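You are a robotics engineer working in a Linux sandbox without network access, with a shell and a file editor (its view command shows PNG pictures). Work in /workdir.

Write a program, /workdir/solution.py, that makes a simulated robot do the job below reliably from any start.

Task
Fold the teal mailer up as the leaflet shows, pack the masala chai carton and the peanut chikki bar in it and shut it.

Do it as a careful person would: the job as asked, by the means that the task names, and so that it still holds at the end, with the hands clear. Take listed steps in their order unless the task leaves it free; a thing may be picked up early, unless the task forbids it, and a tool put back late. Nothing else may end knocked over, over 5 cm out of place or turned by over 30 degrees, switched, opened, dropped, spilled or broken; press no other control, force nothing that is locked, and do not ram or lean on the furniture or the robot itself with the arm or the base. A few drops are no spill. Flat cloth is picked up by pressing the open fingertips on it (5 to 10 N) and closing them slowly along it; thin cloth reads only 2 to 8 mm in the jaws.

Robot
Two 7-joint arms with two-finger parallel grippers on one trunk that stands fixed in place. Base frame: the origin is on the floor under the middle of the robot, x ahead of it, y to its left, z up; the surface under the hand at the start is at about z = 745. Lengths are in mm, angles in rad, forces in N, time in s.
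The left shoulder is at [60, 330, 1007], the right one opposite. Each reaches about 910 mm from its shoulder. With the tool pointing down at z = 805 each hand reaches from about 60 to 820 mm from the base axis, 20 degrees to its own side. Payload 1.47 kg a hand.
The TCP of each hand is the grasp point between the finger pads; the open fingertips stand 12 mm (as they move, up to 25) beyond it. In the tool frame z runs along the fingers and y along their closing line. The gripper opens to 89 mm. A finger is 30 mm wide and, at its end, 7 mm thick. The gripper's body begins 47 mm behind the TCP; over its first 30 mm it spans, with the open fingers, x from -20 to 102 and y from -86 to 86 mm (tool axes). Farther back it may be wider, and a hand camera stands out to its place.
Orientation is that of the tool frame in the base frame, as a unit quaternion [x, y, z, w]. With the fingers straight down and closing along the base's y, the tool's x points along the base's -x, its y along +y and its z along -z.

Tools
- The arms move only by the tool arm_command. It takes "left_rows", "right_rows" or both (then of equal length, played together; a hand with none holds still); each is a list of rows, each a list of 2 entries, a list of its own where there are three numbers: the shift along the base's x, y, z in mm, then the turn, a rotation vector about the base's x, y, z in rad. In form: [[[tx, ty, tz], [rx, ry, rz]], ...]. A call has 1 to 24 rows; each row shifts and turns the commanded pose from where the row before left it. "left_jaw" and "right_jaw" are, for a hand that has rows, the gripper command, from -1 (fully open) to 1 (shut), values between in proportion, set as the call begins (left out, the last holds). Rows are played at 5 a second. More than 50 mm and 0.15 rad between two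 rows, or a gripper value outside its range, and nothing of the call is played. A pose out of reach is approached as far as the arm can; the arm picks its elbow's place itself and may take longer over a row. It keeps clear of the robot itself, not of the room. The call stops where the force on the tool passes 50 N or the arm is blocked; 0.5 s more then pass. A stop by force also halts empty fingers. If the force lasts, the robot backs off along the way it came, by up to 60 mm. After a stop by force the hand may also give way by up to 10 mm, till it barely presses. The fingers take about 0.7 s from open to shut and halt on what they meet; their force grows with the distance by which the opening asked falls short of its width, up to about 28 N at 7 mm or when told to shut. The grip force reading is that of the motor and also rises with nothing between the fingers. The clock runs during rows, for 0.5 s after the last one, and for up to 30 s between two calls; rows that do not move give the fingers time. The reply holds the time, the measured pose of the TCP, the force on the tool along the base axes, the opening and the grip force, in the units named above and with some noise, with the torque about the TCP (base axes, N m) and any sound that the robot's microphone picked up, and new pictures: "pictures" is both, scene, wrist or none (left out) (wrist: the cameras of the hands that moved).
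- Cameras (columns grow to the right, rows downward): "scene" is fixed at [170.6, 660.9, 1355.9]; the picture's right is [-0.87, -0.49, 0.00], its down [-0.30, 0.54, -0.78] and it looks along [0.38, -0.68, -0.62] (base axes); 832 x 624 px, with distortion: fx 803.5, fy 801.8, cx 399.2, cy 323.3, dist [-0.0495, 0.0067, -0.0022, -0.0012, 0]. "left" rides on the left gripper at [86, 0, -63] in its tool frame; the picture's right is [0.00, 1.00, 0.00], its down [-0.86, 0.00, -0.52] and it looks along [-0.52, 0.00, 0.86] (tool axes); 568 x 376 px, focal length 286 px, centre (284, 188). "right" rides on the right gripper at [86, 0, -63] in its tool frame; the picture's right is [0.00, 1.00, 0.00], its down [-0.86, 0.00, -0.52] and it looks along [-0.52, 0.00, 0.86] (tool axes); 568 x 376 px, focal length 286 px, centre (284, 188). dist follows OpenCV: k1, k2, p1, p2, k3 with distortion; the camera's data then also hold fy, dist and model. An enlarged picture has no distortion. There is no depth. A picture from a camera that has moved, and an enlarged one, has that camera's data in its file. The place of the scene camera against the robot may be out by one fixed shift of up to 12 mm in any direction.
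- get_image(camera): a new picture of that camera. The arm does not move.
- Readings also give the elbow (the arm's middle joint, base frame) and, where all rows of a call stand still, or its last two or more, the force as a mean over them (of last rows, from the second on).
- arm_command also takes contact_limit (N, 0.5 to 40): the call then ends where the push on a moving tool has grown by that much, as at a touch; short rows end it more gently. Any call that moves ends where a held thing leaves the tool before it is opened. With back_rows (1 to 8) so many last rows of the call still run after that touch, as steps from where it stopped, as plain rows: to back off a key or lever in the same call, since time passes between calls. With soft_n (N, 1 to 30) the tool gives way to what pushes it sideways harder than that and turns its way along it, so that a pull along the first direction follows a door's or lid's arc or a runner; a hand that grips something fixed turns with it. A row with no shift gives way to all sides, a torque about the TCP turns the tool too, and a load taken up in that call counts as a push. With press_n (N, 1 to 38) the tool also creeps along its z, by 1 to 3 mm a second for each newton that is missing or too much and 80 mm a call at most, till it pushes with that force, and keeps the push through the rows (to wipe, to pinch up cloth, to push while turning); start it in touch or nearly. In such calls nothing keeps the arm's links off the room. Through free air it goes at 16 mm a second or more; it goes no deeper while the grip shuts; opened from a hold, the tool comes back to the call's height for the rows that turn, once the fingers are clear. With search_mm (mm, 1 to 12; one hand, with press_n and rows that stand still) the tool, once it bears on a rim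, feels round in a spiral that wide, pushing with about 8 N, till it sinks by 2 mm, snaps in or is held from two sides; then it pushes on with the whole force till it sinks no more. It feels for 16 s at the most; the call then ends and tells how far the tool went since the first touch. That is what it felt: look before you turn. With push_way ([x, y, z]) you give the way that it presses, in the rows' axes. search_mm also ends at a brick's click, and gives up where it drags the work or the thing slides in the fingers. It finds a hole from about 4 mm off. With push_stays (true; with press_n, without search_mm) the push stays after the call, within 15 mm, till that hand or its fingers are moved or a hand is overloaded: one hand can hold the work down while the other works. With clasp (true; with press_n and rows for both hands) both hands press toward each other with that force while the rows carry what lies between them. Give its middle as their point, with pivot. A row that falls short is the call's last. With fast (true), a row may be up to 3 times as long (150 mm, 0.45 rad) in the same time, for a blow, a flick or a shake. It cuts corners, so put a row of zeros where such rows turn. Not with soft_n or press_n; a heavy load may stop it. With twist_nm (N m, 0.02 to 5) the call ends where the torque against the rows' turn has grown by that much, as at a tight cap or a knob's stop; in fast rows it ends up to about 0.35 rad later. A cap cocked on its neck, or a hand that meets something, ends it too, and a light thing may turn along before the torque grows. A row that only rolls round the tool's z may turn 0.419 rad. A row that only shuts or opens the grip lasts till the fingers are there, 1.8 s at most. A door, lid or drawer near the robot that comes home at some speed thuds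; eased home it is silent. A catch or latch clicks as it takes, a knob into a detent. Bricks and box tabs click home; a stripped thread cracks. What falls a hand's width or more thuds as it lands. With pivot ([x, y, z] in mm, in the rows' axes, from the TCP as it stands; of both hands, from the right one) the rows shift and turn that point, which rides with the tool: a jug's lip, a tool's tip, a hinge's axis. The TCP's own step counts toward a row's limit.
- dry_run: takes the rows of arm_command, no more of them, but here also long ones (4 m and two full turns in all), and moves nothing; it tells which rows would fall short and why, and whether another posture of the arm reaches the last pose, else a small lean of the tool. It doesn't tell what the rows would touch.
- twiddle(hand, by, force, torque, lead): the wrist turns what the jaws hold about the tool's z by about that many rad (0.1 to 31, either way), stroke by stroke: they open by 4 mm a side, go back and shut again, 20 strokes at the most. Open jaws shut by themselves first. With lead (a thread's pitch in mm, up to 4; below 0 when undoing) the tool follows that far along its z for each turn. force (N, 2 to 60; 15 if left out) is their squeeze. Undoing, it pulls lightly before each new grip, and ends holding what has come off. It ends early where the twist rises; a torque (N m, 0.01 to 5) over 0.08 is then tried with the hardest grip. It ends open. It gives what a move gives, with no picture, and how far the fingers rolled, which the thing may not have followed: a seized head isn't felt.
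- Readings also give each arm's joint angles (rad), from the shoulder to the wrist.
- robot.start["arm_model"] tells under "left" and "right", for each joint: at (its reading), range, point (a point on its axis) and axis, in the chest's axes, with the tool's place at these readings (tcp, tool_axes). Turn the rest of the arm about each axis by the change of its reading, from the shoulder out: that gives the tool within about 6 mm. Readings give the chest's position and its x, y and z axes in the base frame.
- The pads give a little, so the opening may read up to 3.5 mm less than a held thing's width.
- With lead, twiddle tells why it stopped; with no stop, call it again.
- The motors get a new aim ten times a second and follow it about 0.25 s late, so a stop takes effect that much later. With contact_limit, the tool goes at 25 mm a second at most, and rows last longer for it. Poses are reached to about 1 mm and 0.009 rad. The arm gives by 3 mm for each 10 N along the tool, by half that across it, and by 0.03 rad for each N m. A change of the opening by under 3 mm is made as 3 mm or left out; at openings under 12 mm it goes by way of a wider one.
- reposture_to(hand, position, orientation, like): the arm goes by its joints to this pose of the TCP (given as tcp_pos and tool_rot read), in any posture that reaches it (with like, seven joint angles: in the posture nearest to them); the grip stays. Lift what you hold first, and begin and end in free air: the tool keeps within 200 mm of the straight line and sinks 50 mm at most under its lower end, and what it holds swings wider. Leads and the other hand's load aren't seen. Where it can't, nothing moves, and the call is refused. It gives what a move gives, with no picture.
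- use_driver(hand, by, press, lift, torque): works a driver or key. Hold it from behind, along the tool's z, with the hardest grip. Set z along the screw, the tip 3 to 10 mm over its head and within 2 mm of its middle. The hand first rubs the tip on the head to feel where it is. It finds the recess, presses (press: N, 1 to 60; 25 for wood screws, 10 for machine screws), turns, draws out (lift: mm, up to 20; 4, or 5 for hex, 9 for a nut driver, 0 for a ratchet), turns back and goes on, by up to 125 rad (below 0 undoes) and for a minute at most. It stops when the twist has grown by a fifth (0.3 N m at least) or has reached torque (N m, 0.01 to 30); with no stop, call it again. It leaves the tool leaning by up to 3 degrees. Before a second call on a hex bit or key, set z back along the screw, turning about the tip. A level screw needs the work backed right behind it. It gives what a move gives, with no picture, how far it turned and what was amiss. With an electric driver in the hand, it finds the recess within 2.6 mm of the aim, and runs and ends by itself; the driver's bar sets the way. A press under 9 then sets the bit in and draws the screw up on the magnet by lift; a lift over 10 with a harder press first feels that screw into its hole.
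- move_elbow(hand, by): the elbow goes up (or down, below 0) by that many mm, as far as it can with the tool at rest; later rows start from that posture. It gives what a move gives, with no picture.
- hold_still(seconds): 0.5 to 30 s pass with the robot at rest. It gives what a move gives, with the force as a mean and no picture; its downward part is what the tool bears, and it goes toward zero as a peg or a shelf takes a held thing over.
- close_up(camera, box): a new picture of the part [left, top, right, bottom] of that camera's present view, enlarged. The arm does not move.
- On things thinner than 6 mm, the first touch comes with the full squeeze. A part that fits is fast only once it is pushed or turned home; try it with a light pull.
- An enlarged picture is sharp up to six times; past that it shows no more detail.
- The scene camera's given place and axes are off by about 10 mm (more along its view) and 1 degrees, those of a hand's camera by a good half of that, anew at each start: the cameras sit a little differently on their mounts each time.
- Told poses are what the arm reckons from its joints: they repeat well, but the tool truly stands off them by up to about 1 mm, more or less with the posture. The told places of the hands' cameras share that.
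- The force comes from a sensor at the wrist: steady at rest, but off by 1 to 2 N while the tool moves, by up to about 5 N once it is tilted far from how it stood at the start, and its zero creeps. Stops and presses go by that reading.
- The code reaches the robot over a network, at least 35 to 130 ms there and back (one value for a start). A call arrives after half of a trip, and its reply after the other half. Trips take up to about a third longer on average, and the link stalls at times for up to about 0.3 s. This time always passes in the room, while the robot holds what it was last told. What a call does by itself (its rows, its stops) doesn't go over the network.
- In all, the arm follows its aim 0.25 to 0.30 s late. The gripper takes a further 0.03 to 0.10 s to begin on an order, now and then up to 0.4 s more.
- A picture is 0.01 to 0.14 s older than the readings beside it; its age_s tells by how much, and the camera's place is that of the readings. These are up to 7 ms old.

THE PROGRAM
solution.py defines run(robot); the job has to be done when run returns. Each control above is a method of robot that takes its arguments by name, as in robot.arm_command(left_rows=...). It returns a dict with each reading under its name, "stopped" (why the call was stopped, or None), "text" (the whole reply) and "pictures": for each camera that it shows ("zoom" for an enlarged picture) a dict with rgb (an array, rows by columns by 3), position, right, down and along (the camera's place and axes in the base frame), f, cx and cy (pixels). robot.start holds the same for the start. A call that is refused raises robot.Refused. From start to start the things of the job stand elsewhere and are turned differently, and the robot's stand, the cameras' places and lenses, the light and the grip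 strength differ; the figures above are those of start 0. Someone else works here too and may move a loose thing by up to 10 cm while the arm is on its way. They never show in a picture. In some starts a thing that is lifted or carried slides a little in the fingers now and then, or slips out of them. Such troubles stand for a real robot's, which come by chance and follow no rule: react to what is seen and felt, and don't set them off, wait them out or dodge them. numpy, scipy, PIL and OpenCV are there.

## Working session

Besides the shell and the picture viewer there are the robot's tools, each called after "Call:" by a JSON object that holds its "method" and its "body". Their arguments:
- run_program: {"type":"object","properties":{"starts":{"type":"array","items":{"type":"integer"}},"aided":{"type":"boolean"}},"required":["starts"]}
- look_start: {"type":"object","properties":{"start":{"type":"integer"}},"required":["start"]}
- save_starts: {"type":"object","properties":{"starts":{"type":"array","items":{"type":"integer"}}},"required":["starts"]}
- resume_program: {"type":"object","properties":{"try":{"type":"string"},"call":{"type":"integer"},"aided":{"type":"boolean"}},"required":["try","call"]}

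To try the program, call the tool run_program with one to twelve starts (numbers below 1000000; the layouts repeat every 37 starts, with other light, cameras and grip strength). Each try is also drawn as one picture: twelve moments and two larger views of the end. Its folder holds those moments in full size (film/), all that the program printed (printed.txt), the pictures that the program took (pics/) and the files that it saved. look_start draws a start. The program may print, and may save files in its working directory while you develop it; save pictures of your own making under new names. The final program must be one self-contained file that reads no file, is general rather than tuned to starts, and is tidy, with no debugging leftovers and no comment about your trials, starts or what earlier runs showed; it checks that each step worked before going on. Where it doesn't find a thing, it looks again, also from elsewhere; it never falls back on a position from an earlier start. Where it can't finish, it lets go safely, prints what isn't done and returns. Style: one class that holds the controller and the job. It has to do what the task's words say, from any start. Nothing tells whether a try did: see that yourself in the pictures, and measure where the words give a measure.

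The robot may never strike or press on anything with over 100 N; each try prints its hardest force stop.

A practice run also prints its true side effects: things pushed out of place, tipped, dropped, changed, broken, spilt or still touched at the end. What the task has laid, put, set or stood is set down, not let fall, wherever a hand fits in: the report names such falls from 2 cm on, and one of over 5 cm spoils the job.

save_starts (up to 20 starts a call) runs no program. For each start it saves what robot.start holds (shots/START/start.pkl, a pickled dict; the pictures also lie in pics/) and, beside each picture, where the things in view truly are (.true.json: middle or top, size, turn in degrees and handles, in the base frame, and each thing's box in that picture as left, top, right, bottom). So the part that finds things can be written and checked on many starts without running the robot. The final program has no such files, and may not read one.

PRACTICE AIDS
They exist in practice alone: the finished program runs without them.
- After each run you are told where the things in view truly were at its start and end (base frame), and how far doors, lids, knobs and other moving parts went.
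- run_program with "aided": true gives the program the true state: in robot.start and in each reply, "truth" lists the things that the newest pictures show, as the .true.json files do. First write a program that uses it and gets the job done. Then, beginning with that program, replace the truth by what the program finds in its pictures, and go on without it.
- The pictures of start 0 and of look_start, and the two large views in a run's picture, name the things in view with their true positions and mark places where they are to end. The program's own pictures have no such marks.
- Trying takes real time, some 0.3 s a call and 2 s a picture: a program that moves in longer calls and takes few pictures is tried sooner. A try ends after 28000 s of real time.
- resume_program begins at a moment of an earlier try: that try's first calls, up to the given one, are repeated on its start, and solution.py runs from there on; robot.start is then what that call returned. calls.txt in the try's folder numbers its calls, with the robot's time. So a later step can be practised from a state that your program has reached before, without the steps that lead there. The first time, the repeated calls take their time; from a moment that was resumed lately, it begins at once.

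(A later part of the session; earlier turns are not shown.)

Call:
{"method": "run_program", "body": {"starts": [69,70,71,72,73,56,48,40,92,100,102,42], "aided": true}}

```text
start 69: the program ran to its end; ended at 599 s after 308 calls; force stops 0; side effects: none; picture: runs/077_start69/film.png
truly, at the start (base frame, mm): teal mailer middle [567.0, -124.0, 746.0], turned -112.0 degrees; masala chai carton middle [747.0, 143.0, 755.0], turned 135.0 degrees; teal mailer inside top [571.0, -125.0, 748.0], turned -112.0 degrees; peanut chikki bar middle [661.0, -342.0, 753.0], turned -100.0 degrees; teal mailer right inner wall middle [494.0, -304.0, 746.0], turned to 0.0 degrees (shut 90.0, open 0.0); teal mailer right wall top middle [507.0, -272.0, 746.0], turned to 0.0 degrees (shut 90.0, open 0.0); teal mailer right front ear middle [443.0, -198.0, 746.0], turned to -0.0 degrees (shut 90.0, open 0.0); teal mailer right outer wall middle [520.0, -240.0, 746.0], turned to -0.0 degrees (shut 90.0, open 0.0); teal mailer right back ear middle [604.0, -263.0, 746.0], turned to 0.0 degrees (shut 90.0, open 0.0); teal mailer front wall middle [486.0, -91.0, 746.0], turned to 0.0 degrees (shut 90.0, open 0.0); steel gathiya die middle [459.0, -597.0, 767.0], turned -14.0 degrees; teal mailer right lid wing middle [689.0, -287.0, 746.0], turned to 0.0 degrees (shut 90.0, open 0.0); teal mailer back wall middle [649.0, -157.0, 746.0], turned to -0.0 degrees (shut 90.0, open 0.0); die rest middle [503.0, -609.0, 755.0], turned -104.0 degrees; brass sev die middle [548.0, -620.0, 767.0], turned -14.0 degrees; press cap middle [371.0, -663.0, 793.0], turned -14.0 degrees
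truly, at the end (base frame, mm): teal mailer middle [527.0, -40.0, 746.0], turned -104.0 degrees; masala chai carton middle [534.0, -8.0, 758.0], turned 76.0 degrees; teal mailer inside top [531.0, -41.0, 748.0], turned -104.0 degrees; peanut chikki bar middle [517.0, -73.0, 756.0], turned 76.0 degrees; teal mailer left wall top middle [549.0, 48.0, 810.0], turned to 83.6 degrees (shut 90.0, open 0.0); teal mailer left lid wing middle [548.0, 37.0, 784.0], turned to 96.8 degrees (shut 90.0, open 0.0); teal mailer left outer wall middle [550.0, 51.0, 778.0], turned to 89.6 degrees (shut 90.0, open 0.0); teal mailer left inner wall middle [548.0, 44.0, 779.0], turned to 95.7 degrees (shut 90.0, open 0.0); teal mailer lid middle [528.0, -40.0, 807.0], turned to 91.4 degrees (shut 90.0, open 0.0); teal mailer tuck flap middle [475.0, -27.0, 777.0], turned to 88.2 degrees (shut 90.0, open 0.0); teal mailer front wall middle [472.0, -26.0, 778.0], turned to 89.4 degrees (shut 90.0, open 0.0); teal mailer back wall middle [582.0, -53.0, 778.0], turned to 90.9 degrees (shut 90.0, open 0.0); teal mailer right wall top middle [506.0, -127.0, 810.0], turned to 85.1 degrees (shut 90.0, open 0.0); teal mailer right lid wing middle [509.0, -118.0, 784.0], turned to 94.2 degrees (shut 90.0, open 0.0); teal mailer right inner wall middle [506.0, -123.0, 779.0], turned to 94.2 degrees (shut 90.0, open 0.0); teal mailer right front ear middle [475.0, -119.0, 777.0], turned to 89.5 degrees (shut 90.0, open 0.0)
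truly, parts that move: teal mailer right inner wall turns from 90 (shut) to 0 (open) degrees: 0 at the start, 0 to 108.9 on the way, 94.2 at the end; teal mailer right wall top turns from 90 (shut) to 0 (open) degrees: 0 at the start, 0 to 99.1 on the way, 85.1 at the end; teal mailer right front ear turns from 90 (shut) to 0 (open) degrees: -0 at the start, -24.3 to 162.4 on the way, 89.5 at the end; teal mailer right outer wall turns from 90 (shut) to 0 (open) degrees: -0 at the start, -0 to 90.4 on the way, 89.6 at the end; teal mailer right back ear turns from 90 (shut) to 0 (open) degrees: 0 at the start, -43 to 164 on the way, 89.5 at the end; teal mailer front wall turns from 90 (shut) to 0 (open) degrees: 0 at the start, 0 to 145.3 on the way, 89.4 at the end; teal mailer right lid wing turns from 90 (shut) to 0 (open) degrees: 0 at the start, 0 to 162.7 on the way, 94.2 at the end; teal mailer back wall turns from 90 (shut) to 0 (open) degrees: -0 at the start, -0 to 152.1 on the way, 90.9 at the end
The mailer is folded, packed and shut.

start 70: the program ran to its end; ended at 612 s after 309 calls; force stops 0; side effects: none; picture: runs/077_start70/film.png
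truly, at the start (base frame, mm): teal mailer middle [531.0, -119.0, 746.0], turned -54.0 degrees; masala chai carton middle [497.0, 163.0, 755.0], turned -12.0 degrees; teal mailer inside top [534.0, -117.0, 748.0], turned -54.0 degrees; peanut chikki bar middle [511.0, -390.0, 753.0], turned -40.0 degrees; teal mailer left inner wall middle [418.0, 39.0, 746.0], turned to 0.0 degrees (shut 90.0, open 0.0); teal mailer left wall top middle [437.0, 11.0, 746.0], turned to 0.0 degrees (shut 90.0, open 0.0); teal mailer right front ear middle [527.0, -263.0, 746.0], turned to -0.0 degrees (shut 90.0, open 0.0); teal mailer left outer wall middle [458.0, -17.0, 746.0], turned to -0.0 degrees (shut 90.0, open 0.0); steel gathiya die middle [517.0, -550.0, 767.0], turned 0.0 degrees; teal mailer left front ear middle [393.0, -76.0, 746.0], turned to -0.0 degrees (shut 90.0, open 0.0); teal mailer left back ear middle [534.0, 25.0, 746.0], turned to 0.0 degrees (shut 90.0, open 0.0); teal mailer front wall middle [459.0, -170.0, 746.0], turned to 0.0 degrees (shut 90.0, open 0.0); die rest middle [563.0, -549.0, 755.0], turned -90.0 degrees; teal mailer right wall top middle [624.0, -249.0, 746.0], turned to 0.0 degrees (shut 90.0, open 0.0); teal mailer right outer wall middle [603.0, -221.0, 746.0], turned to -0.0 degrees (shut 90.0, open 0.0); teal mailer right inner wall middle [644.0, -277.0, 746.0], turned to 0.0 degrees (shut 90.0, open 0.0)
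truly, at the end (base frame, mm): teal mailer middle [450.0, -128.0, 746.0], turned -100.0 degrees; masala chai carton middle [451.0, -106.0, 758.0], turned -101.0 degrees; teal mailer inside top [454.0, -129.0, 748.0], turned -100.0 degrees; peanut chikki bar middle [442.0, -163.0, 756.0], turned 79.0 degrees; teal mailer left wall top middle [466.0, -40.0, 810.0], turned to 85.7 degrees (shut 90.0, open 0.0); teal mailer left lid wing middle [465.0, -50.0, 784.0], turned to 95.8 degrees (shut 90.0, open 0.0); teal mailer left outer wall middle [467.0, -36.0, 778.0], turned to 89.6 degrees (shut 90.0, open 0.0); teal mailer left inner wall middle [465.0, -44.0, 779.0], turned to 93.6 degrees (shut 90.0, open 0.0); teal mailer lid middle [450.0, -129.0, 807.0], turned to 91.4 degrees (shut 90.0, open 0.0); teal mailer front wall middle [394.0, -118.0, 778.0], turned to 89.4 degrees (shut 90.0, open 0.0); teal mailer tuck flap middle [397.0, -119.0, 777.0], turned to 88.2 degrees (shut 90.0, open 0.0); teal mailer back wall middle [505.0, -139.0, 778.0], turned to 91.0 degrees (shut 90.0, open 0.0); teal mailer right wall top middle [433.0, -217.0, 810.0], turned to 84.5 degrees (shut 90.0, open 0.0); teal mailer right lid wing middle [436.0, -208.0, 784.0], turned to 92.4 degrees (shut 90.0, open 0.0); teal mailer right inner wall middle [434.0, -213.0, 779.0], turned to 94.8 degrees (shut 90.0, open 0.0); teal mailer right front ear middle [402.0, -211.0, 777.0], turned to 89.5 degrees (shut 90.0, open 0.0)
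truly, parts that move: teal mailer left inner wall turns from 90 (shut) to 0 (open) degrees: 0 at the start, 0 to 108.9 on the way, 93.6 at the end; teal mailer left wall top turns from 90 (shut) to 0 (open) degrees: 0 at the start, -0.3 to 99.4 on the way, 85.7 at the end; teal mailer right front ear turns from 90 (shut) to 0 (open) degrees: -0 at the start, -25.3 to 162.2 on the way, 89.5 at the end; teal mailer left outer wall turns from 90 (shut) to 0 (open) degrees: -0 at the start, -0.4 to 90.4 on the way, 89.6 at the end; teal mailer left front ear turns from 90 (shut) to 0 (open) degrees: -0 at the start, -25.3 to 162 on the way, 89.5 at the end; teal mailer left back ear turns from 90 (shut) to 0 (open) degrees: 0 at the start, -53.1 to 160.3 on the way, 89.5 at the end; teal mailer front wall turns from 90 (shut) to 0 (open) degrees: 0 at the start, 0 to 145.6 on the way, 89.4 at the end; teal mailer right wall top turns from 90 (shut) to 0 (open) degrees: 0 at the start, 0 to 99.3 on the way, 84.5 at the end
The mailer is folded, packed and shut.

start 71: the program ran to its end; ended at 604 s after 308 calls; force stops 0; side effects: none; picture: runs/077_start71/film.png
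truly, at the start (base frame, mm): teal mailer middle [558.0, 47.0, 746.0], turned -63.0 degrees; masala chai carton middle [607.0, 357.0, 755.0], turned -71.0 degrees; teal mailer inside top [562.0, 49.0, 748.0], turned -63.0 degrees; peanut chikki bar middle [754.0, -148.0, 753.0], turned -168.0 degrees; teal mailer right front ear middle [534.0, -94.0, 746.0], turned to -0.0 degrees (shut 90.0, open 0.0); teal mailer front wall middle [480.0, 7.0, 746.0], turned to 0.0 degrees (shut 90.0, open 0.0); teal mailer right outer wall middle [616.0, -64.0, 746.0], turned to -0.0 degrees (shut 90.0, open 0.0); teal mailer right wall top middle [632.0, -95.0, 746.0], turned to 0.0 degrees (shut 90.0, open 0.0); teal mailer right inner wall middle [648.0, -125.0, 746.0], turned to 0.0 degrees (shut 90.0, open 0.0); teal mailer left front ear middle [428.0, 110.0, 746.0], turned to -0.0 degrees (shut 90.0, open 0.0); steel gathiya die middle [631.0, -395.0, 767.0], turned 10.0 degrees; teal mailer right back ear middle [688.0, -15.0, 746.0], turned to 0.0 degrees (shut 90.0, open 0.0); press cap middle [577.0, -491.0, 793.0], turned 10.0 degrees; teal mailer back wall middle [637.0, 88.0, 746.0], turned to -0.0 degrees (shut 90.0, open 0.0); die rest middle [677.0, -388.0, 755.0], turned -80.0 degrees; teal mailer left outer wall middle [501.0, 158.0, 746.0], turned to -0.0 degrees (shut 90.0, open 0.0)
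truly, at the end (base frame, mm): teal mailer right wall top middle [523.0, -83.0, 810.0], turned to 86.4 degrees (shut 90.0, open 0.0); teal mailer right lid wing middle [521.0, -74.0, 784.0], turned to 92.8 degrees (shut 90.0, open 0.0); teal mailer right outer wall middle [524.0, -86.0, 778.0], turned to 89.6 degrees (shut 90.0, open 0.0); teal mailer right inner wall middle [522.0, -79.0, 779.0], turned to 92.9 degrees (shut 90.0, open 0.0); teal mailer lid middle [500.0, 4.0, 807.0], turned to 91.5 degrees (shut 90.0, open 0.0); teal mailer front wall middle [444.0, -11.0, 778.0], turned to 89.5 degrees (shut 90.0, open 0.0); teal mailer tuck flap middle [447.0, -10.0, 777.0], turned to 88.1 degrees (shut 90.0, open 0.0); teal mailer back wall middle [553.0, 19.0, 778.0], turned to 90.9 degrees (shut 90.0, open 0.0); teal mailer left wall top middle [475.0, 91.0, 810.0], turned to 84.6 degrees (shut 90.0, open 0.0); teal mailer left lid wing middle [479.0, 82.0, 784.0], turned to 94.4 degrees (shut 90.0, open 0.0); teal mailer left inner wall middle [476.0, 87.0, 779.0], turned to 94.7 degrees (shut 90.0, open 0.0); teal mailer left outer wall middle [474.0, 94.0, 778.0], turned to 89.6 degrees (shut 90.0, open 0.0); steel gathiya die middle [631.0, -395.0, 767.0], turned 10.0 degrees; die rest middle [677.0, -388.0, 755.0], turned -80.0 degrees; brass sev die middle [722.0, -380.0, 767.0], turned 10.0 degrees; press cap middle [577.0, -491.0, 793.0], turned 10.0 degrees
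truly, parts that move: teal mailer right front ear turns from 90 (shut) to 0 (open) degrees: -0 at the start, -26.3 to 160.1 on the way, 89.5 at the end; teal mailer front wall turns from 90 (shut) to 0 (open) degrees: 0 at the start, 0 to 146 on the way, 89.5 at the end; teal mailer right outer wall turns from 90 (shut) to 0 (open) degrees: -0 at the start, -0.2 to 90.4 on the way, 89.6 at the end; teal mailer right wall top turns from 90 (shut) to 0 (open) degrees: 0 at the start, 0 to 99.4 on the way, 86.4 at the end; teal mailer right inner wall turns from 90 (shut) to 0 (open) degrees: 0 at the start, 0 to 109.4 on the way, 92.9 at the end; teal mailer left front ear turns from 90 (shut) to 0 (open) degrees: -0 at the start, -26.3 to 162.1 on the way, 89.5 at the end; teal mailer right back ear turns from 90 (shut) to 0 (open) degrees: 0 at the start, -46.7 to 160.7 on the way, 89.5 at the end; teal mailer back wall turns from 90 (shut) to 0 (open) degrees: -0 at the start, -0 to 153.1 on the way, 90.9 at the end
The mailer is folded, packed and shut.

start 72: the program ran to its end; ended at 632 s after 315 calls; force stops 0; side effects: none; picture: runs/077_start72/film.png
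truly, at the start (base frame, mm): teal mailer middle [474.0, 13.0, 746.0], turned -59.0 degrees; masala chai carton middle [701.0, 291.0, 755.0], turned -164.0 degrees; teal mailer inside top [477.0, 15.0, 748.0], turned -59.0 degrees; peanut chikki bar middle [531.0, -336.0, 753.0], turned 170.0 degrees; teal mailer right front ear middle [460.0, -130.0, 746.0], turned to -0.0 degrees (shut 90.0, open 0.0); teal mailer right wall top middle [557.0, -123.0, 746.0], turned to 0.0 degrees (shut 90.0, open 0.0); teal mailer right outer wall middle [539.0, -94.0, 746.0], turned to -0.0 degrees (shut 90.0, open 0.0); teal mailer right inner wall middle [575.0, -153.0, 746.0], turned to 0.0 degrees (shut 90.0, open 0.0); teal mailer front wall middle [399.0, -33.0, 746.0], turned to 0.0 degrees (shut 90.0, open 0.0); teal mailer right back ear middle [608.0, -40.0, 746.0], turned to 0.0 degrees (shut 90.0, open 0.0); steel gathiya die middle [474.0, -458.0, 767.0], turned -4.0 degrees; teal mailer left front ear middle [340.0, 66.0, 746.0], turned to -0.0 degrees (shut 90.0, open 0.0); die rest middle [520.0, -461.0, 755.0], turned -94.0 degrees; teal mailer back wall middle [549.0, 59.0, 746.0], turned to -0.0 degrees (shut 90.0, open 0.0); brass sev die middle [565.0, -464.0, 767.0], turned -4.0 degrees; press cap middle [399.0, -538.0, 793.0], turned -4.0 degrees
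truly, at the end (base frame, mm): teal mailer middle [491.0, 5.0, 746.0], turned -89.0 degrees; teal mailer right wall top middle [492.0, -86.0, 810.0], turned to 86.0 degrees (shut 90.0, open 0.0); teal mailer right lid wing middle [493.0, -75.0, 784.0], turned to 95.4 degrees (shut 90.0, open 0.0); teal mailer right outer wall middle [492.0, -89.0, 778.0], turned to 89.6 degrees (shut 90.0, open 0.0); teal mailer right inner wall middle [492.0, -82.0, 779.0], turned to 93.3 degrees (shut 90.0, open 0.0); teal mailer lid middle [491.0, 5.0, 807.0], turned to 91.4 degrees (shut 90.0, open 0.0); teal mailer front wall middle [434.0, 4.0, 778.0], turned to 89.4 degrees (shut 90.0, open 0.0); teal mailer tuck flap middle [437.0, 4.0, 777.0], turned to 88.2 degrees (shut 90.0, open 0.0); teal mailer back wall middle [547.0, 5.0, 778.0], turned to 91.0 degrees (shut 90.0, open 0.0); teal mailer left wall top middle [490.0, 95.0, 810.0], turned to 84.8 degrees (shut 90.0, open 0.0); teal mailer left lid wing middle [491.0, 85.0, 784.0], turned to 94.6 degrees (shut 90.0, open 0.0); teal mailer left inner wall middle [490.0, 91.0, 779.0], turned to 94.5 degrees (shut 90.0, open 0.0); teal mailer left outer wall middle [490.0, 98.0, 778.0], turned to 89.6 degrees (shut 90.0, open 0.0); steel gathiya die middle [474.0, -458.0, 767.0], turned -4.0 degrees; die rest middle [520.0, -461.0, 755.0], turned -94.0 degrees; brass sev die middle [565.0, -464.0, 767.0], turned -4.0 degrees
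truly, parts that move: teal mailer right front ear turns from 90 (shut) to 0 (open) degrees: -0 at the start, -27.9 to 161 on the way, 89.6 at the end; teal mailer right wall top turns from 90 (shut) to 0 (open) degrees: 0 at the start, -0.3 to 99.2 on the way, 86 at the end; teal mailer right outer wall turns from 90 (shut) to 0 (open) degrees: -0 at the start, -0 to 90.4 on the way, 89.6 at the end; teal mailer right inner wall turns from 90 (shut) to 0 (open) degrees: 0 at the start, 0 to 108.6 on the way, 93.3 at the end; teal mailer front wall turns from 90 (shut) to 0 (open) degrees: 0 at the start, 0 to 146.8 on the way, 89.4 at the end; teal mailer right back ear turns from 90 (shut) to 0 (open) degrees: 0 at the start, -43 to 161 on the way, 89.5 at the end; teal mailer left front ear turns from 90 (shut) to 0 (open) degrees: -0 at the start, -27.9 to 161.7 on the way, 89.5 at the end; teal mailer back wall turns from 90 (shut) to 0 (open) degrees: -0 at the start, -0 to 152 on the way, 91 at the end
The mailer is folded, packed and shut.

start 73: the program ran to its end; ended at 647 s after 327 calls; force stops 0; side effects: none; picture: runs/077_start73/film.png
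truly, at the start (base frame, mm): teal mailer middle [566.0, 167.0, 746.0], turned -85.0 degrees; masala chai carton middle [667.0, 432.0, 755.0], turned 52.0 degrees; teal mailer inside top [570.0, 167.0, 748.0], turned -85.0 degrees; peanut chikki bar middle [556.0, -139.0, 753.0], turned 93.0 degrees; teal mailer right front ear middle [491.0, 44.0, 746.0], turned to -0.0 degrees (shut 90.0, open 0.0); teal mailer right inner wall middle [584.0, -27.0, 746.0], turned to 0.0 degrees (shut 90.0, open 0.0); teal mailer right wall top middle [581.0, 7.0, 746.0], turned to 0.0 degrees (shut 90.0, open 0.0); teal mailer right outer wall middle [578.0, 42.0, 746.0], turned to -0.0 degrees (shut 90.0, open 0.0); teal mailer front wall middle [479.0, 159.0, 746.0], turned to 0.0 degrees (shut 90.0, open 0.0); teal mailer right back ear middle [663.0, 60.0, 746.0], turned to 0.0 degrees (shut 90.0, open 0.0); teal mailer back wall middle [654.0, 175.0, 746.0], turned to -0.0 degrees (shut 90.0, open 0.0); teal mailer left front ear middle [470.0, 273.0, 746.0], turned to -0.0 degrees (shut 90.0, open 0.0); teal mailer right lid wing middle [750.0, 78.0, 746.0], turned to 0.0 degrees (shut 90.0, open 0.0); steel gathiya die middle [584.0, -359.0, 767.0], turned 5.0 degrees; teal mailer left outer wall middle [555.0, 291.0, 746.0], turned to -0.0 degrees (shut 90.0, open 0.0); teal mailer lid middle [740.0, 183.0, 746.0], turned to -0.0 degrees (shut 90.0, open 0.0)
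truly, at the end (base frame, mm): teal mailer middle [479.0, 145.0, 746.0], turned -78.0 degrees; teal mailer right wall top middle [498.0, 57.0, 810.0], turned to 84.4 degrees (shut 90.0, open 0.0); teal mailer right lid wing middle [497.0, 68.0, 784.0], turned to 97.6 degrees (shut 90.0, open 0.0); teal mailer right outer wall middle [499.0, 54.0, 778.0], turned to 89.6 degrees (shut 90.0, open 0.0); teal mailer right inner wall middle [497.0, 61.0, 779.0], turned to 94.9 degrees (shut 90.0, open 0.0); teal mailer lid middle [479.0, 145.0, 807.0], turned to 91.4 degrees (shut 90.0, open 0.0); teal mailer tuck flap middle [426.0, 134.0, 777.0], turned to 88.1 degrees (shut 90.0, open 0.0); teal mailer front wall middle [423.0, 133.0, 778.0], turned to 89.4 degrees (shut 90.0, open 0.0); teal mailer back wall middle [534.0, 157.0, 778.0], turned to 90.9 degrees (shut 90.0, open 0.0); teal mailer left wall top middle [460.0, 234.0, 810.0], turned to 84.9 degrees (shut 90.0, open 0.0); teal mailer left lid wing middle [463.0, 225.0, 784.0], turned to 93.0 degrees (shut 90.0, open 0.0); teal mailer left inner wall middle [461.0, 230.0, 779.0], turned to 94.4 degrees (shut 90.0, open 0.0); teal mailer left outer wall middle [459.0, 237.0, 778.0], turned to 89.6 degrees (shut 90.0, open 0.0); steel gathiya die middle [584.0, -359.0, 767.0], turned 5.0 degrees; die rest middle [629.0, -355.0, 755.0], turned -85.0 degrees; brass sev die middle [675.0, -351.0, 767.0], turned 5.0 degrees
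truly, parts that move: teal mailer right front ear turns from 90 (shut) to 0 (open) degrees: -0 at the start, -27.2 to 160.8 on the way, 90.1 at the end; teal mailer right inner wall turns from 90 (shut) to 0 (open) degrees: 0 at the start, 0 to 110.5 on the way, 94.9 at the end; teal mailer right wall top turns from 90 (shut) to 0 (open) degrees: 0 at the start, -0.2 to 99.1 on the way, 84.4 at the end; teal mailer right outer wall turns from 90 (shut) to 0 (open) degrees: -0 at the start, -0.6 to 90.4 on the way, 89.6 at the end; teal mailer front wall turns from 90 (shut) to 0 (open) degrees: 0 at the start, 0 to 146.3 on the way, 89.4 at the end; teal mailer right back ear turns from 90 (shut) to 0 (open) degrees: 0 at the start, -43.7 to 158.6 on the way, 90.1 at the end; teal mailer back wall turns from 90 (shut) to 0 (open) degrees: -0 at the start, -0 to 152.2 on the way, 90.9 at the end; teal mailer left front ear turns from 90 (shut) to 0 (open) degrees: -0 at the start, -27.2 to 160.6 on the way, 89.5 at the end
Trouble in packing the masala chai carton: the masala chai carton slipped out of the fingers.
The mailer is folded, packed and shut.

start 56: the program ran to its end; ended at 585 s after 308 calls; force stops 0; side effects: none; picture: runs/077_start56/film.png
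truly, at the start (base frame, mm): teal mailer middle [600.0, -124.0, 746.0], turned -113.0 degrees; masala chai carton middle [594.0, 158.0, 755.0], turned -50.0 degrees; teal mailer inside top [604.0, -125.0, 748.0], turned -113.0 degrees; peanut chikki bar middle [705.0, -414.0, 753.0], turned -124.0 degrees; press cap middle [462.0, -657.0, 793.0], turned -8.0 degrees; teal mailer left front ear middle [565.0, 16.0, 746.0], turned to -0.0 degrees (shut 90.0, open 0.0); press piston middle [473.0, -754.0, 760.0], turned -8.0 degrees; teal mailer front wall middle [519.0, -89.0, 746.0], turned to 0.0 degrees (shut 90.0, open 0.0); steel gathiya die middle [542.0, -582.0, 767.0], turned -8.0 degrees; gram flour dough middle [477.0, -866.0, 781.0], turned -8.0 degrees; teal mailer left wall top middle [663.0, 24.0, 746.0], turned to 0.0 degrees (shut 90.0, open 0.0); teal mailer left outer wall middle [649.0, -9.0, 746.0], turned to -0.0 degrees (shut 90.0, open 0.0); teal mailer left inner wall middle [676.0, 55.0, 746.0], turned to 0.0 degrees (shut 90.0, open 0.0); dough saucer middle [477.0, -866.0, 749.0], turned -8.0 degrees; die rest middle [588.0, -589.0, 755.0], turned -98.0 degrees; teal mailer right front ear middle [475.0, -195.0, 746.0], turned to -0.0 degrees (shut 90.0, open 0.0)
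truly, at the end (base frame, mm): teal mailer middle [537.0, -153.0, 746.0], turned -99.0 degrees; masala chai carton middle [542.0, -122.0, 758.0], turned -98.0 degrees; teal mailer inside top [541.0, -154.0, 748.0], turned -99.0 degrees; peanut chikki bar middle [531.0, -187.0, 756.0], turned -99.0 degrees; teal mailer left wall top middle [551.0, -64.0, 810.0], turned to 85.4 degrees (shut 90.0, open 0.0); teal mailer left lid wing middle [551.0, -74.0, 784.0], turned to 94.0 degrees (shut 90.0, open 0.0); teal mailer left outer wall middle [552.0, -61.0, 778.0], turned to 89.6 degrees (shut 90.0, open 0.0); teal mailer left inner wall middle [550.0, -68.0, 779.0], turned to 93.9 degrees (shut 90.0, open 0.0); teal mailer lid middle [538.0, -153.0, 807.0], turned to 91.4 degrees (shut 90.0, open 0.0); teal mailer front wall middle [481.0, -145.0, 778.0], turned to 89.4 degrees (shut 90.0, open 0.0); teal mailer tuck flap middle [484.0, -145.0, 777.0], turned to 88.2 degrees (shut 90.0, open 0.0); teal mailer back wall middle [593.0, -162.0, 778.0], turned to 91.0 degrees (shut 90.0, open 0.0); teal mailer right wall top middle [524.0, -242.0, 810.0], turned to 84.0 degrees (shut 90.0, open 0.0); teal mailer right lid wing middle [526.0, -231.0, 784.0], turned to 98.0 degrees (shut 90.0, open 0.0); teal mailer right inner wall middle [524.0, -239.0, 779.0], turned to 95.3 degrees (shut 90.0, open 0.0); teal mailer right front ear middle [492.0, -238.0, 777.0], turned to 89.5 degrees (shut 90.0, open 0.0)
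truly, parts that move: teal mailer left front ear turns from 90 (shut) to 0 (open) degrees: -0 at the start, -27.2 to 164.2 on the way, 89.5 at the end; teal mailer front wall turns from 90 (shut) to 0 (open) degrees: 0 at the start, 0 to 146.3 on the way, 89.4 at the end; teal mailer left wall top turns from 90 (shut) to 0 (open) degrees: 0 at the start, -0.2 to 99.3 on the way, 85.4 at the end; teal mailer left outer wall turns from 90 (shut) to 0 (open) degrees: -0 at the start, -0.4 to 90.4 on the way, 89.6 at the end; teal mailer left inner wall turns from 90 (shut) to 0 (open) degrees: 0 at the start, 0 to 109.2 on the way, 93.9 at the end; teal mailer right front ear turns from 90 (shut) to 0 (open) degrees: -0 at the start, -27.2 to 162.7 on the way, 89.5 at the end; teal mailer right outer wall turns from 90 (shut) to 0 (open) degrees: -0 at the start, -0 to 90.4 on the way, 89.6 at the end; teal mailer right wall top turns from 90 (shut) to 0 (open) degrees: 0 at the start, 0 to 99 on the way, 84 at the end
The mailer is folded, packed and shut.

start 48: the program ran to its end; ended at 594 s after 305 calls; force stops 0; side effects: none; picture: runs/077_start48/film.png
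truly, at the start (base frame, mm): teal mailer middle [475.0, -18.0, 746.0], turned -109.0 degrees; masala chai carton middle [479.0, 277.0, 755.0], turned -63.0 degrees; teal mailer inside top [479.0, -19.0, 748.0], turned -109.0 degrees; peanut chikki bar middle [570.0, -272.0, 753.0], turned -136.0 degrees; teal mailer right inner wall middle [412.0, -201.0, 746.0], turned to 0.0 degrees (shut 90.0, open 0.0); teal mailer right wall top middle [423.0, -169.0, 746.0], turned to 0.0 degrees (shut 90.0, open 0.0); teal mailer left front ear middle [430.0, 119.0, 746.0], turned to -0.0 degrees (shut 90.0, open 0.0); teal mailer right outer wall middle [434.0, -136.0, 746.0], turned to -0.0 degrees (shut 90.0, open 0.0); teal mailer left wall top middle [527.0, 134.0, 746.0], turned to 0.0 degrees (shut 90.0, open 0.0); teal mailer left inner wall middle [538.0, 166.0, 746.0], turned to 0.0 degrees (shut 90.0, open 0.0); teal mailer left outer wall middle [515.0, 101.0, 746.0], turned to -0.0 degrees (shut 90.0, open 0.0); teal mailer right back ear middle [519.0, -154.0, 746.0], turned to 0.0 degrees (shut 90.0, open 0.0); teal mailer right front ear middle [355.0, -98.0, 746.0], turned to -0.0 degrees (shut 90.0, open 0.0); teal mailer front wall middle [392.0, 11.0, 746.0], turned to 0.0 degrees (shut 90.0, open 0.0); teal mailer right lid wing middle [606.0, -174.0, 746.0], turned to 0.0 degrees (shut 90.0, open 0.0); teal mailer left back ear middle [594.0, 63.0, 746.0], turned to 0.0 degrees (shut 90.0, open 0.0)
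truly, at the end (base frame, mm): teal mailer middle [485.0, -26.0, 746.0], turned -105.0 degrees; masala chai carton middle [490.0, -3.0, 758.0], turned -105.0 degrees; teal mailer inside top [489.0, -27.0, 748.0], turned -105.0 degrees; peanut chikki bar middle [475.0, -60.0, 756.0], turned 75.0 degrees; teal mailer left wall top middle [508.0, 61.0, 810.0], turned to 85.4 degrees (shut 90.0, open 0.0); teal mailer left lid wing middle [507.0, 50.0, 784.0], turned to 97.6 degrees (shut 90.0, open 0.0); teal mailer left outer wall middle [509.0, 64.0, 778.0], turned to 89.6 degrees (shut 90.0, open 0.0); teal mailer left inner wall middle [507.0, 57.0, 779.0], turned to 93.9 degrees (shut 90.0, open 0.0); teal mailer lid middle [486.0, -26.0, 807.0], turned to 91.4 degrees (shut 90.0, open 0.0); teal mailer front wall middle [430.0, -11.0, 778.0], turned to 89.4 degrees (shut 90.0, open 0.0); teal mailer tuck flap middle [433.0, -12.0, 777.0], turned to 88.1 degrees (shut 90.0, open 0.0); teal mailer back wall middle [539.0, -41.0, 778.0], turned to 90.9 degrees (shut 90.0, open 0.0); teal mailer right wall top middle [462.0, -113.0, 810.0], turned to 85.3 degrees (shut 90.0, open 0.0); teal mailer right lid wing middle [465.0, -104.0, 784.0], turned to 93.2 degrees (shut 90.0, open 0.0); teal mailer right inner wall middle [463.0, -110.0, 779.0], turned to 94.0 degrees (shut 90.0, open 0.0); teal mailer right front ear middle [431.0, -105.0, 777.0], turned to 89.5 degrees (shut 90.0, open 0.0)
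truly, parts that move: teal mailer right inner wall turns from 90 (shut) to 0 (open) degrees: 0 at the start, 0 to 109.8 on the way, 94 at the end; teal mailer right wall top turns from 90 (shut) to 0 (open) degrees: 0 at the start, 0 to 99.2 on the way, 85.3 at the end; teal mailer left front ear turns from 90 (shut) to 0 (open) degrees: -0 at the start, -26.3 to 163.4 on the way, 89.5 at the end; teal mailer right outer wall turns from 90 (shut) to 0 (open) degrees: -0 at the start, -0 to 90.4 on the way, 89.6 at the end; teal mailer left wall top turns from 90 (shut) to 0 (open) degrees: 0 at the start, -0.3 to 99.1 on the way, 85.4 at the end; teal mailer left inner wall turns from 90 (shut) to 0 (open) degrees: 0 at the start, 0 to 108.8 on the way, 93.9 at the end; teal mailer left outer wall turns from 90 (shut) to 0 (open) degrees: -0 at the start, -0.5 to 90.4 on the way, 89.6 at the end; teal mailer right back ear turns from 90 (shut) to 0 (open) degrees: 0 at the start, -45 to 163.5 on the way, 89.5 at the end
The mailer is folded, packed and shut.

start 40: the program ran to its end; ended at 551 s after 299 calls; force stops 1, the hardest at 56 N; side effects: gift box flap is still touched; picture: runs/077_start40/film.png
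truly, at the start (base frame, mm): teal mailer middle [430.0, 121.0, 746.0], turned -80.0 degrees; masala chai carton middle [429.0, 418.0, 755.0], turned -45.0 degrees; teal mailer inside top [434.0, 122.0, 748.0], turned -80.0 degrees; peanut chikki bar middle [511.0, -142.0, 753.0], turned 32.0 degrees; teal mailer right front ear middle [364.0, -7.0, 746.0], turned to -0.0 degrees (shut 90.0, open 0.0); teal mailer right wall top middle [457.0, -36.0, 746.0], turned to 0.0 degrees (shut 90.0, open 0.0); teal mailer right inner wall middle [463.0, -70.0, 746.0], turned to 0.0 degrees (shut 90.0, open 0.0); teal mailer right outer wall middle [451.0, -2.0, 746.0], turned to -0.0 degrees (shut 90.0, open 0.0); teal mailer right back ear middle [535.0, 22.0, 746.0], turned to 0.0 degrees (shut 90.0, open 0.0); teal mailer front wall middle [343.0, 106.0, 746.0], turned to 0.0 degrees (shut 90.0, open 0.0); teal mailer left inner wall middle [397.0, 313.0, 746.0], turned to 0.0 degrees (shut 90.0, open 0.0); teal mailer left wall top middle [403.0, 279.0, 746.0], turned to 0.0 degrees (shut 90.0, open 0.0); teal mailer left back ear middle [496.0, 249.0, 746.0], turned to 0.0 degrees (shut 90.0, open 0.0); teal mailer back wall middle [517.0, 136.0, 746.0], turned to -0.0 degrees (shut 90.0, open 0.0); teal mailer left outer wall middle [409.0, 244.0, 746.0], turned to -0.0 degrees (shut 90.0, open 0.0); teal mailer left lid wing middle [584.0, 254.0, 746.0], turned to 0.0 degrees (shut 90.0, open 0.0)
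truly, at the end (base frame, mm): teal mailer middle [387.0, 118.0, 746.0], turned -81.0 degrees; masala chai carton middle [383.0, 149.0, 758.0], turned -81.0 degrees; teal mailer inside top [391.0, 118.0, 748.0], turned -81.0 degrees; peanut chikki bar middle [391.0, 83.0, 756.0], turned -81.0 degrees; teal mailer tuck flap middle [411.0, 121.0, 921.0], turned to 83.8 degrees (shut 90.0, open 0.0); teal mailer left lid wing middle [424.0, 230.0, 865.0], turned to 1.0 degrees (shut 90.0, open 0.0); teal mailer lid middle [441.0, 126.0, 864.0], turned to 2.5 degrees (shut 90.0, open 0.0); teal mailer left wall top middle [373.0, 207.0, 810.0], turned to 84.4 degrees (shut 90.0, open 0.0); teal mailer left inner wall middle [374.0, 203.0, 779.0], turned to 94.9 degrees (shut 90.0, open 0.0); teal mailer left outer wall middle [373.0, 210.0, 778.0], turned to 89.6 degrees (shut 90.0, open 0.0); teal mailer left front ear middle [343.0, 202.0, 777.0], turned to 89.5 degrees (shut 90.0, open 0.0); teal mailer back wall middle [443.0, 127.0, 778.0], turned to 89.9 degrees (shut 90.0, open 0.0); teal mailer front wall middle [332.0, 109.0, 778.0], turned to 90.3 degrees (shut 90.0, open 0.0); teal mailer right lid wing middle [457.0, 22.0, 865.0], turned to 0.0 degrees (shut 90.0, open 0.0); teal mailer right wall top middle [401.0, 29.0, 810.0], turned to 83.8 degrees (shut 90.0, open 0.0); teal mailer right inner wall middle [401.0, 32.0, 779.0], turned to 95.5 degrees (shut 90.0, open 0.0)
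truly, parts that move: teal mailer right front ear turns from 90 (shut) to 0 (open) degrees: -0 at the start, -27.5 to 164.3 on the way, 89.5 at the end; teal mailer right wall top turns from 90 (shut) to 0 (open) degrees: 0 at the start, 0 to 99.1 on the way, 83.8 at the end; teal mailer right inner wall turns from 90 (shut) to 0 (open) degrees: 0 at the start, 0 to 109.2 on the way, 95.5 at the end; teal mailer right outer wall turns from 90 (shut) to 0 (open) degrees: -0 at the start, -0 to 90.5 on the way, 89.6 at the end; teal mailer right back ear turns from 90 (shut) to 0 (open) degrees: 0 at the start, -42.4 to 164.9 on the way, 90.1 at the end; teal mailer front wall turns from 90 (shut) to 0 (open) degrees: 0 at the start, 0 to 146.4 on the way, 90.3 at the end; teal mailer left inner wall turns from 90 (shut) to 0 (open) degrees: 0 at the start, 0 to 108.7 on the way, 94.9 at the end; teal mailer left wall top turns from 90 (shut) to 0 (open) degrees: 0 at the start, -0.4 to 99.2 on the way, 84.4 at the end
Trouble in folding in the left front ear: the arm was stopped (stopped in row 6 (left hand): the force on the tool passed its limit at 56 N (the readings are from after the stop); the commanded pose is now the measured one).
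Trouble in folding the tuck flap: the arm was stopped (None).
Drawing back the left hand: the arm was stopped (None).
Trouble in folding the tuck flap: the arm was stopped (None).
Drawing back the left hand: the arm was stopped (None).
Trouble in folding the tuck flap: the arm was stopped (None).
Drawing back the left hand: the arm was stopped (None).
Trouble in folding the tuck flap: the arm was stopped (None).
Drawing back the left hand: the arm was stopped (None).
Not done: folding the tuck flap, folding the left lid wing, folding the right lid wing, lowering the lid, tucking the lid in.

start 92: the program ran to its end; ended at 603 s after 307 calls; force stops 0; side effects: none; picture: runs/077_start92/film.png
truly, at the start (base frame, mm): teal mailer middle [564.0, -215.0, 746.0], turned -82.0 degrees; masala chai carton middle [667.0, 37.0, 755.0], turned -138.0 degrees; teal mailer inside top [568.0, -215.0, 748.0], turned -82.0 degrees; peanut chikki bar middle [512.0, -503.0, 753.0], turned 46.0 degrees; teal mailer left inner wall middle [537.0, -23.0, 746.0], turned to 0.0 degrees (shut 90.0, open 0.0); teal mailer left wall top middle [542.0, -57.0, 746.0], turned to 0.0 degrees (shut 90.0, open 0.0); teal mailer left outer wall middle [547.0, -92.0, 746.0], turned to -0.0 degrees (shut 90.0, open 0.0); teal mailer left back ear middle [634.0, -90.0, 746.0], turned to 0.0 degrees (shut 90.0, open 0.0); teal mailer left front ear middle [462.0, -114.0, 746.0], turned to -0.0 degrees (shut 90.0, open 0.0); teal mailer left lid wing middle [723.0, -87.0, 746.0], turned to 0.0 degrees (shut 90.0, open 0.0); teal mailer right front ear middle [494.0, -341.0, 746.0], turned to -0.0 degrees (shut 90.0, open 0.0); teal mailer back wall middle [651.0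, -203.0, 746.0], turned to -0.0 degrees (shut 90.0, open 0.0); teal mailer front wall middle [477.0, -228.0, 746.0], turned to 0.0 degrees (shut 90.0, open 0.0); teal mailer right outer wall middle [581.0, -339.0, 746.0], turned to -0.0 degrees (shut 90.0, open 0.0); teal mailer lid middle [737.0, -191.0, 746.0], turned to -0.0 degrees (shut 90.0, open 0.0); teal mailer right wall top middle [586.0, -374.0, 746.0], turned to 0.0 degrees (shut 90.0, open 0.0)
truly, at the end (base frame, mm): teal mailer middle [503.0, -159.0, 746.0], turned -101.0 degrees; masala chai carton middle [504.0, -136.0, 758.0], turned -101.0 degrees; teal mailer inside top [507.0, -159.0, 748.0], turned -101.0 degrees; peanut chikki bar middle [496.0, -194.0, 756.0], turned 79.0 degrees; teal mailer left wall top middle [520.0, -70.0, 810.0], turned to 83.0 degrees (shut 90.0, open 0.0); teal mailer left lid wing middle [519.0, -81.0, 784.0], turned to 95.8 degrees (shut 90.0, open 0.0); teal mailer left outer wall middle [521.0, -67.0, 778.0], turned to 89.6 degrees (shut 90.0, open 0.0); teal mailer left inner wall middle [519.0, -74.0, 779.0], turned to 96.3 degrees (shut 90.0, open 0.0); teal mailer lid middle [503.0, -159.0, 807.0], turned to 91.5 degrees (shut 90.0, open 0.0); teal mailer front wall middle [447.0, -148.0, 778.0], turned to 89.5 degrees (shut 90.0, open 0.0); teal mailer tuck flap middle [450.0, -148.0, 777.0], turned to 88.1 degrees (shut 90.0, open 0.0); teal mailer back wall middle [558.0, -169.0, 778.0], turned to 90.9 degrees (shut 90.0, open 0.0); teal mailer right wall top middle [486.0, -247.0, 810.0], turned to 84.4 degrees (shut 90.0, open 0.0); teal mailer right lid wing middle [489.0, -236.0, 784.0], turned to 98.0 degrees (shut 90.0, open 0.0); teal mailer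 right inner wall middle [486.0, -243.0, 779.0], turned to 94.9 degrees (shut 90.0, open 0.0); teal mailer right front ear middle [454.0, -241.0, 777.0], turned to 89.5 degrees (shut 90.0, open 0.0)
truly, parts that move: teal mailer left inner wall turns from 90 (shut) to 0 (open) degrees: 0 at the start, 0 to 108.5 on the way, 96.3 at the end; teal mailer left wall top turns from 90 (shut) to 0 (open) degrees: 0 at the start, -0.5 to 97.9 on the way, 83 at the end; teal mailer left outer wall turns from 90 (shut) to 0 (open) degrees: -0 at the start, -0.5 to 90.4 on the way, 89.6 at the end; teal mailer left back ear turns from 90 (shut) to 0 (open) degrees: 0 at the start, -35.1 to 160.5 on the way, 89.5 at the end; teal mailer left front ear turns from 90 (shut) to 0 (open) degrees: -0 at the start, -23.7 to 162.8 on the way, 89.5 at the end; teal mailer left lid wing turns from 90 (shut) to 0 (open) degrees: 0 at the start, 0 to 165.3 on the way, 95.8 at the end; teal mailer right front ear turns from 90 (shut) to 0 (open) degrees: -0 at the start, -23.7 to 160.4 on the way, 89.5 at the end; teal mailer back wall turns from 90 (shut) to 0 (open) degrees: -0 at the start, -0 to 150.1 on the way, 90.9 at the end
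The mailer is folded, packed and shut.

start 100: the program ran to its end; ended at 623 s after 310 calls; force stops 0; side effects: none; picture: runs/077_start100/film.png
truly, at the start (base frame, mm): teal mailer middle [559.0, -95.0, 746.0], turned -73.0 degrees; masala chai carton middle [558.0, 185.0, 755.0], turned -26.0 degrees; teal mailer inside top [563.0, -94.0, 748.0], turned -73.0 degrees; peanut chikki bar middle [747.0, -260.0, 753.0], turned 136.0 degrees; teal mailer left inner wall middle [503.0, 91.0, 746.0], turned to 0.0 degrees (shut 90.0, open 0.0); teal mailer right front ear middle [509.0, -230.0, 746.0], turned to -0.0 degrees (shut 90.0, open 0.0); teal mailer left wall top middle [513.0, 58.0, 746.0], turned to 0.0 degrees (shut 90.0, open 0.0); teal mailer left outer wall middle [523.0, 25.0, 746.0], turned to -0.0 degrees (shut 90.0, open 0.0); teal mailer left front ear middle [443.0, -10.0, 746.0], turned to -0.0 degrees (shut 90.0, open 0.0); teal mailer right wall top middle [605.0, -248.0, 746.0], turned to 0.0 degrees (shut 90.0, open 0.0); teal mailer right outer wall middle [595.0, -215.0, 746.0], turned to -0.0 degrees (shut 90.0, open 0.0); teal mailer right inner wall middle [615.0, -281.0, 746.0], turned to 0.0 degrees (shut 90.0, open 0.0); teal mailer front wall middle [475.0, -120.0, 746.0], turned to 0.0 degrees (shut 90.0, open 0.0); teal mailer left back ear middle [609.0, 40.0, 746.0], turned to 0.0 degrees (shut 90.0, open 0.0); teal mailer right back ear middle [675.0, -180.0, 746.0], turned to 0.0 degrees (shut 90.0, open 0.0); teal mailer left lid wing middle [696.0, 56.0, 746.0], turned to 0.0 degrees (shut 90.0, open 0.0)
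truly, at the end (base frame, mm): teal mailer middle [536.0, -95.0, 746.0], turned -87.0 degrees; masala chai carton middle [531.0, -63.0, 758.0], turned -87.0 degrees; teal mailer inside top [540.0, -94.0, 748.0], turned -87.0 degrees; peanut chikki bar middle [537.0, -130.0, 756.0], turned 93.0 degrees; teal mailer left wall top middle [531.0, -4.0, 810.0], turned to 85.5 degrees (shut 90.0, open 0.0); teal mailer left lid wing middle [532.0, -15.0, 784.0], turned to 96.4 degrees (shut 90.0, open 0.0); teal mailer left outer wall middle [531.0, -1.0, 778.0], turned to 89.6 degrees (shut 90.0, open 0.0); teal mailer left inner wall middle [531.0, -8.0, 779.0], turned to 93.8 degrees (shut 90.0, open 0.0); teal mailer lid middle [536.0, -95.0, 807.0], turned to 91.5 degrees (shut 90.0, open 0.0); teal mailer front wall middle [479.0, -98.0, 778.0], turned to 89.5 degrees (shut 90.0, open 0.0); teal mailer tuck flap middle [482.0, -97.0, 777.0], turned to 88.1 degrees (shut 90.0, open 0.0); teal mailer back wall middle [591.0, -92.0, 778.0], turned to 90.9 degrees (shut 90.0, open 0.0); teal mailer right wall top middle [540.0, -185.0, 810.0], turned to 82.7 degrees (shut 90.0, open 0.0); teal mailer right lid wing middle [541.0, -175.0, 784.0], turned to 93.6 degrees (shut 90.0, open 0.0); teal mailer right inner wall middle [540.0, -181.0, 779.0], turned to 96.6 degrees (shut 90.0, open 0.0); teal mailer right front ear middle [509.0, -186.0, 777.0], turned to 89.5 degrees (shut 90.0, open 0.0)
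truly, parts that move: teal mailer left inner wall turns from 90 (shut) to 0 (open) degrees: 0 at the start, 0 to 108.2 on the way, 93.8 at the end; teal mailer right front ear turns from 90 (shut) to 0 (open) degrees: -0 at the start, -25.5 to 162.4 on the way, 89.5 at the end; teal mailer left wall top turns from 90 (shut) to 0 (open) degrees: 0 at the start, -0.4 to 98.8 on the way, 85.5 at the end; teal mailer left outer wall turns from 90 (shut) to 0 (open) degrees: -0 at the start, -0.5 to 90.5 on the way, 89.6 at the end; teal mailer left front ear turns from 90 (shut) to 0 (open) degrees: -0 at the start, -25.5 to 162.8 on the way, 89.5 at the end; teal mailer right wall top turns from 90 (shut) to 0 (open) degrees: 0 at the start, 0 to 99 on the way, 82.7 at the end; teal mailer right outer wall turns from 90 (shut) to 0 (open) degrees: -0 at the start, -0 to 90.4 on the way, 89.6 at the end; teal mailer right inner wall turns from 90 (shut) to 0 (open) degrees: 0 at the start, 0 to 108.3 on the way, 96.6 at the end
The mailer is folded, packed and shut.

start 102: the program ran to its end; ended at 611 s after 308 calls; force stops 0; side effects: none; picture: runs/077_start102/film.png
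truly, at the start (base frame, mm): teal mailer middle [538.0, -146.0, 746.0], turned -86.0 degrees; masala chai carton middle [729.0, 134.0, 755.0], turned -54.0 degrees; teal mailer inside top [542.0, -146.0, 748.0], turned -86.0 degrees; peanut chikki bar middle [685.0, -402.0, 753.0], turned 42.0 degrees; press cap middle [413.0, -684.0, 793.0], turned -11.0 degrees; press piston middle [419.0, -782.0, 760.0], turned -11.0 degrees; steel gathiya die middle [496.0, -614.0, 767.0], turned -11.0 degrees; gram flour dough middle [418.0, -894.0, 781.0], turned -11.0 degrees; die rest middle [542.0, -622.0, 755.0], turned -101.0 degrees; dough saucer middle [418.0, -894.0, 749.0], turned -11.0 degrees; brass sev die middle [587.0, -631.0, 767.0], turned -11.0 degrees
truly, at the end (base frame, mm): teal mailer middle [540.0, -43.0, 746.0], turned -101.0 degrees; masala chai carton middle [544.0, -18.0, 758.0], turned 80.0 degrees; teal mailer inside top [544.0, -44.0, 748.0], turned -101.0 degrees; peanut chikki bar middle [534.0, -75.0, 756.0], turned 80.0 degrees; teal mailer left wall top middle [558.0, 46.0, 810.0], turned to 83.5 degrees (shut 90.0, open 0.0); teal mailer left lid wing middle [557.0, 36.0, 784.0], turned to 94.3 degrees (shut 90.0, open 0.0); teal mailer left outer wall middle [559.0, 49.0, 778.0], turned to 89.6 degrees (shut 90.0, open 0.0); teal mailer left inner wall middle [557.0, 42.0, 779.0], turned to 95.8 degrees (shut 90.0, open 0.0); teal mailer lid middle [541.0, -43.0, 807.0], turned to 91.4 degrees (shut 90.0, open 0.0); teal mailer front wall middle [485.0, -32.0, 778.0], turned to 89.4 degrees (shut 90.0, open 0.0); teal mailer tuck flap middle [488.0, -32.0, 777.0], turned to 88.1 degrees (shut 90.0, open 0.0); teal mailer back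 wall middle [595.0, -54.0, 778.0], turned to 90.9 degrees (shut 90.0, open 0.0); teal mailer right wall top middle [523.0, -131.0, 810.0], turned to 84.7 degrees (shut 90.0, open 0.0); teal mailer right lid wing middle [526.0, -122.0, 784.0], turned to 93.8 degrees (shut 90.0, open 0.0); teal mailer right inner wall middle [524.0, -128.0, 779.0], turned to 94.7 degrees (shut 90.0, open 0.0); teal mailer right front ear middle [492.0, -125.0, 777.0], turned to 89.5 degrees (shut 90.0, open 0.0)
truly, parts that move: teal mailer left inner wall turns from 90 (shut) to 0 (open) degrees: 0 at the start, 0 to 108.5 on the way, 95.8 at the end; teal mailer left wall top turns from 90 (shut) to 0 (open) degrees: 0 at the start, -0.2 to 99.2 on the way, 83.5 at the end; teal mailer left front ear turns from 90 (shut) to 0 (open) degrees: -0 at the start, -23 to 162.7 on the way, 89.6 at the end; teal mailer left outer wall turns from 90 (shut) to 0 (open) degrees: -0 at the start, -0.2 to 90.4 on the way, 89.6 at the end; teal mailer front wall turns from 90 (shut) to 0 (open) degrees: 0 at the start, 0 to 144.8 on the way, 89.4 at the end; teal mailer right front ear turns from 90 (shut) to 0 (open) degrees: -0 at the start, -23 to 161.5 on the way, 89.5 at the end; teal mailer right outer wall turns from 90 (shut) to 0 (open) degrees: -0 at the start, -0 to 90.4 on the way, 89.6 at the end; teal mailer right wall top turns from 90 (shut) to 0 (open) degrees: 0 at the start, 0 to 99.1 on the way, 84.7 at the end
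The mailer is folded, packed and shut.

start 42: the program ran to its end; ended at 619 s after 313 calls; force stops 0; side effects: none; picture: runs/077_start42/film.png
truly, at the start (base frame, mm): teal mailer middle [576.0, 81.0, 746.0], turned -2.0 degrees; masala chai carton middle [397.0, 399.0, 755.0], turned 147.0 degrees; teal mailer inside top [576.0, 85.0, 748.0], turned -2.0 degrees; peanut chikki bar middle [741.0, -54.0, 753.0], turned -80.0 degrees; press cap middle [543.0, -439.0, 793.0], turned 11.0 degrees; teal mailer left lid wing middle [476.0, 259.0, 746.0], turned to 0.0 degrees (shut 90.0, open 0.0); teal mailer left back ear middle [464.0, 171.0, 746.0], turned to 0.0 degrees (shut 90.0, open 0.0); press piston middle [586.0, -527.0, 760.0], turned 11.0 degrees; gram flour dough middle [627.0, -631.0, 781.0], turned 11.0 degrees; teal mailer left inner wall middle [382.0, 87.0, 746.0], turned to 0.0 degrees (shut 90.0, open 0.0); teal mailer left wall top middle [416.0, 86.0, 746.0], turned to -0.0 degrees (shut 90.0, open 0.0); teal mailer left outer wall middle [451.0, 85.0, 746.0], turned to -0.0 degrees (shut 90.0, open 0.0); teal mailer lid middle [581.0, 256.0, 746.0], turned to -0.0 degrees (shut 90.0, open 0.0); teal mailer tuck flap middle [584.0, 338.0, 746.0], turned to -0.0 degrees (shut 90.0, open 0.0); dough saucer middle [627.0, -631.0, 749.0], turned 11.0 degrees; teal mailer back wall middle [579.0, 170.0, 746.0], turned to -0.0 degrees (shut 90.0, open 0.0)
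truly, at the end (base frame, mm): teal mailer middle [450.0, 45.0, 746.0], turned -79.0 degrees; teal mailer right wall top middle [467.0, -44.0, 810.0], turned to 86.0 degrees (shut 90.0, open 0.0); teal mailer right lid wing middle [466.0, -33.0, 784.0], turned to 97.2 degrees (shut 90.0, open 0.0); teal mailer right outer wall middle [468.0, -47.0, 778.0], turned to 89.6 degrees (shut 90.0, open 0.0); teal mailer right inner wall middle [467.0, -40.0, 779.0], turned to 93.3 degrees (shut 90.0, open 0.0); teal mailer lid middle [451.0, 45.0, 807.0], turned to 91.4 degrees (shut 90.0, open 0.0); teal mailer front wall middle [394.0, 34.0, 778.0], turned to 89.4 degrees (shut 90.0, open 0.0); teal mailer tuck flap middle [397.0, 34.0, 777.0], turned to 88.1 degrees (shut 90.0, open 0.0); teal mailer back wall middle [505.0, 55.0, 778.0], turned to 90.9 degrees (shut 90.0, open 0.0); teal mailer left wall top middle [432.0, 133.0, 810.0], turned to 85.4 degrees (shut 90.0, open 0.0); teal mailer left lid wing middle [436.0, 123.0, 784.0], turned to 95.2 degrees (shut 90.0, open 0.0); teal mailer left outer wall middle [432.0, 136.0, 778.0], turned to 89.6 degrees (shut 90.0, open 0.0); steel gathiya die middle [594.0, -342.0, 767.0], turned 11.0 degrees; die rest middle [639.0, -333.0, 755.0], turned -79.0 degrees; brass sev die middle [684.0, -324.0, 767.0], turned 11.0 degrees
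truly, parts that move: teal mailer left lid wing turns from 90 (shut) to 0 (open) degrees: 0 at the start, 0 to 164.7 on the way, 95.2 at the end; teal mailer left back ear turns from 90 (shut) to 0 (open) degrees: 0 at the start, -49.2 to 161.1 on the way, 89.5 at the end; teal mailer left inner wall turns from 90 (shut) to 0 (open) degrees: 0 at the start, 0 to 108.9 on the way, 93.9 at the end; teal mailer left wall top turns from 90 (shut) to 0 (open) degrees: -0 at the start, -0 to 99.2 on the way, 85.4 at the end; teal mailer left outer wall turns from 90 (shut) to 0 (open) degrees: -0 at the start, -0 to 90.4 on the way, 89.6 at the end; teal mailer lid turns from 90 (shut) to 0 (open) degrees: -0 at the start, -6.9 to 91.5 on the way, 91.4 at the end; teal mailer tuck flap turns from 90 (shut) to 0 (open) degrees: -0 at the start, -0.1 to 116.9 on the way, 88.1 at the end; teal mailer back wall turns from 90 (shut) to 0 (open) degrees: -0 at the start, -0 to 153.6 on the way, 90.9 at the end
The mailer is folded, packed and shut.
```

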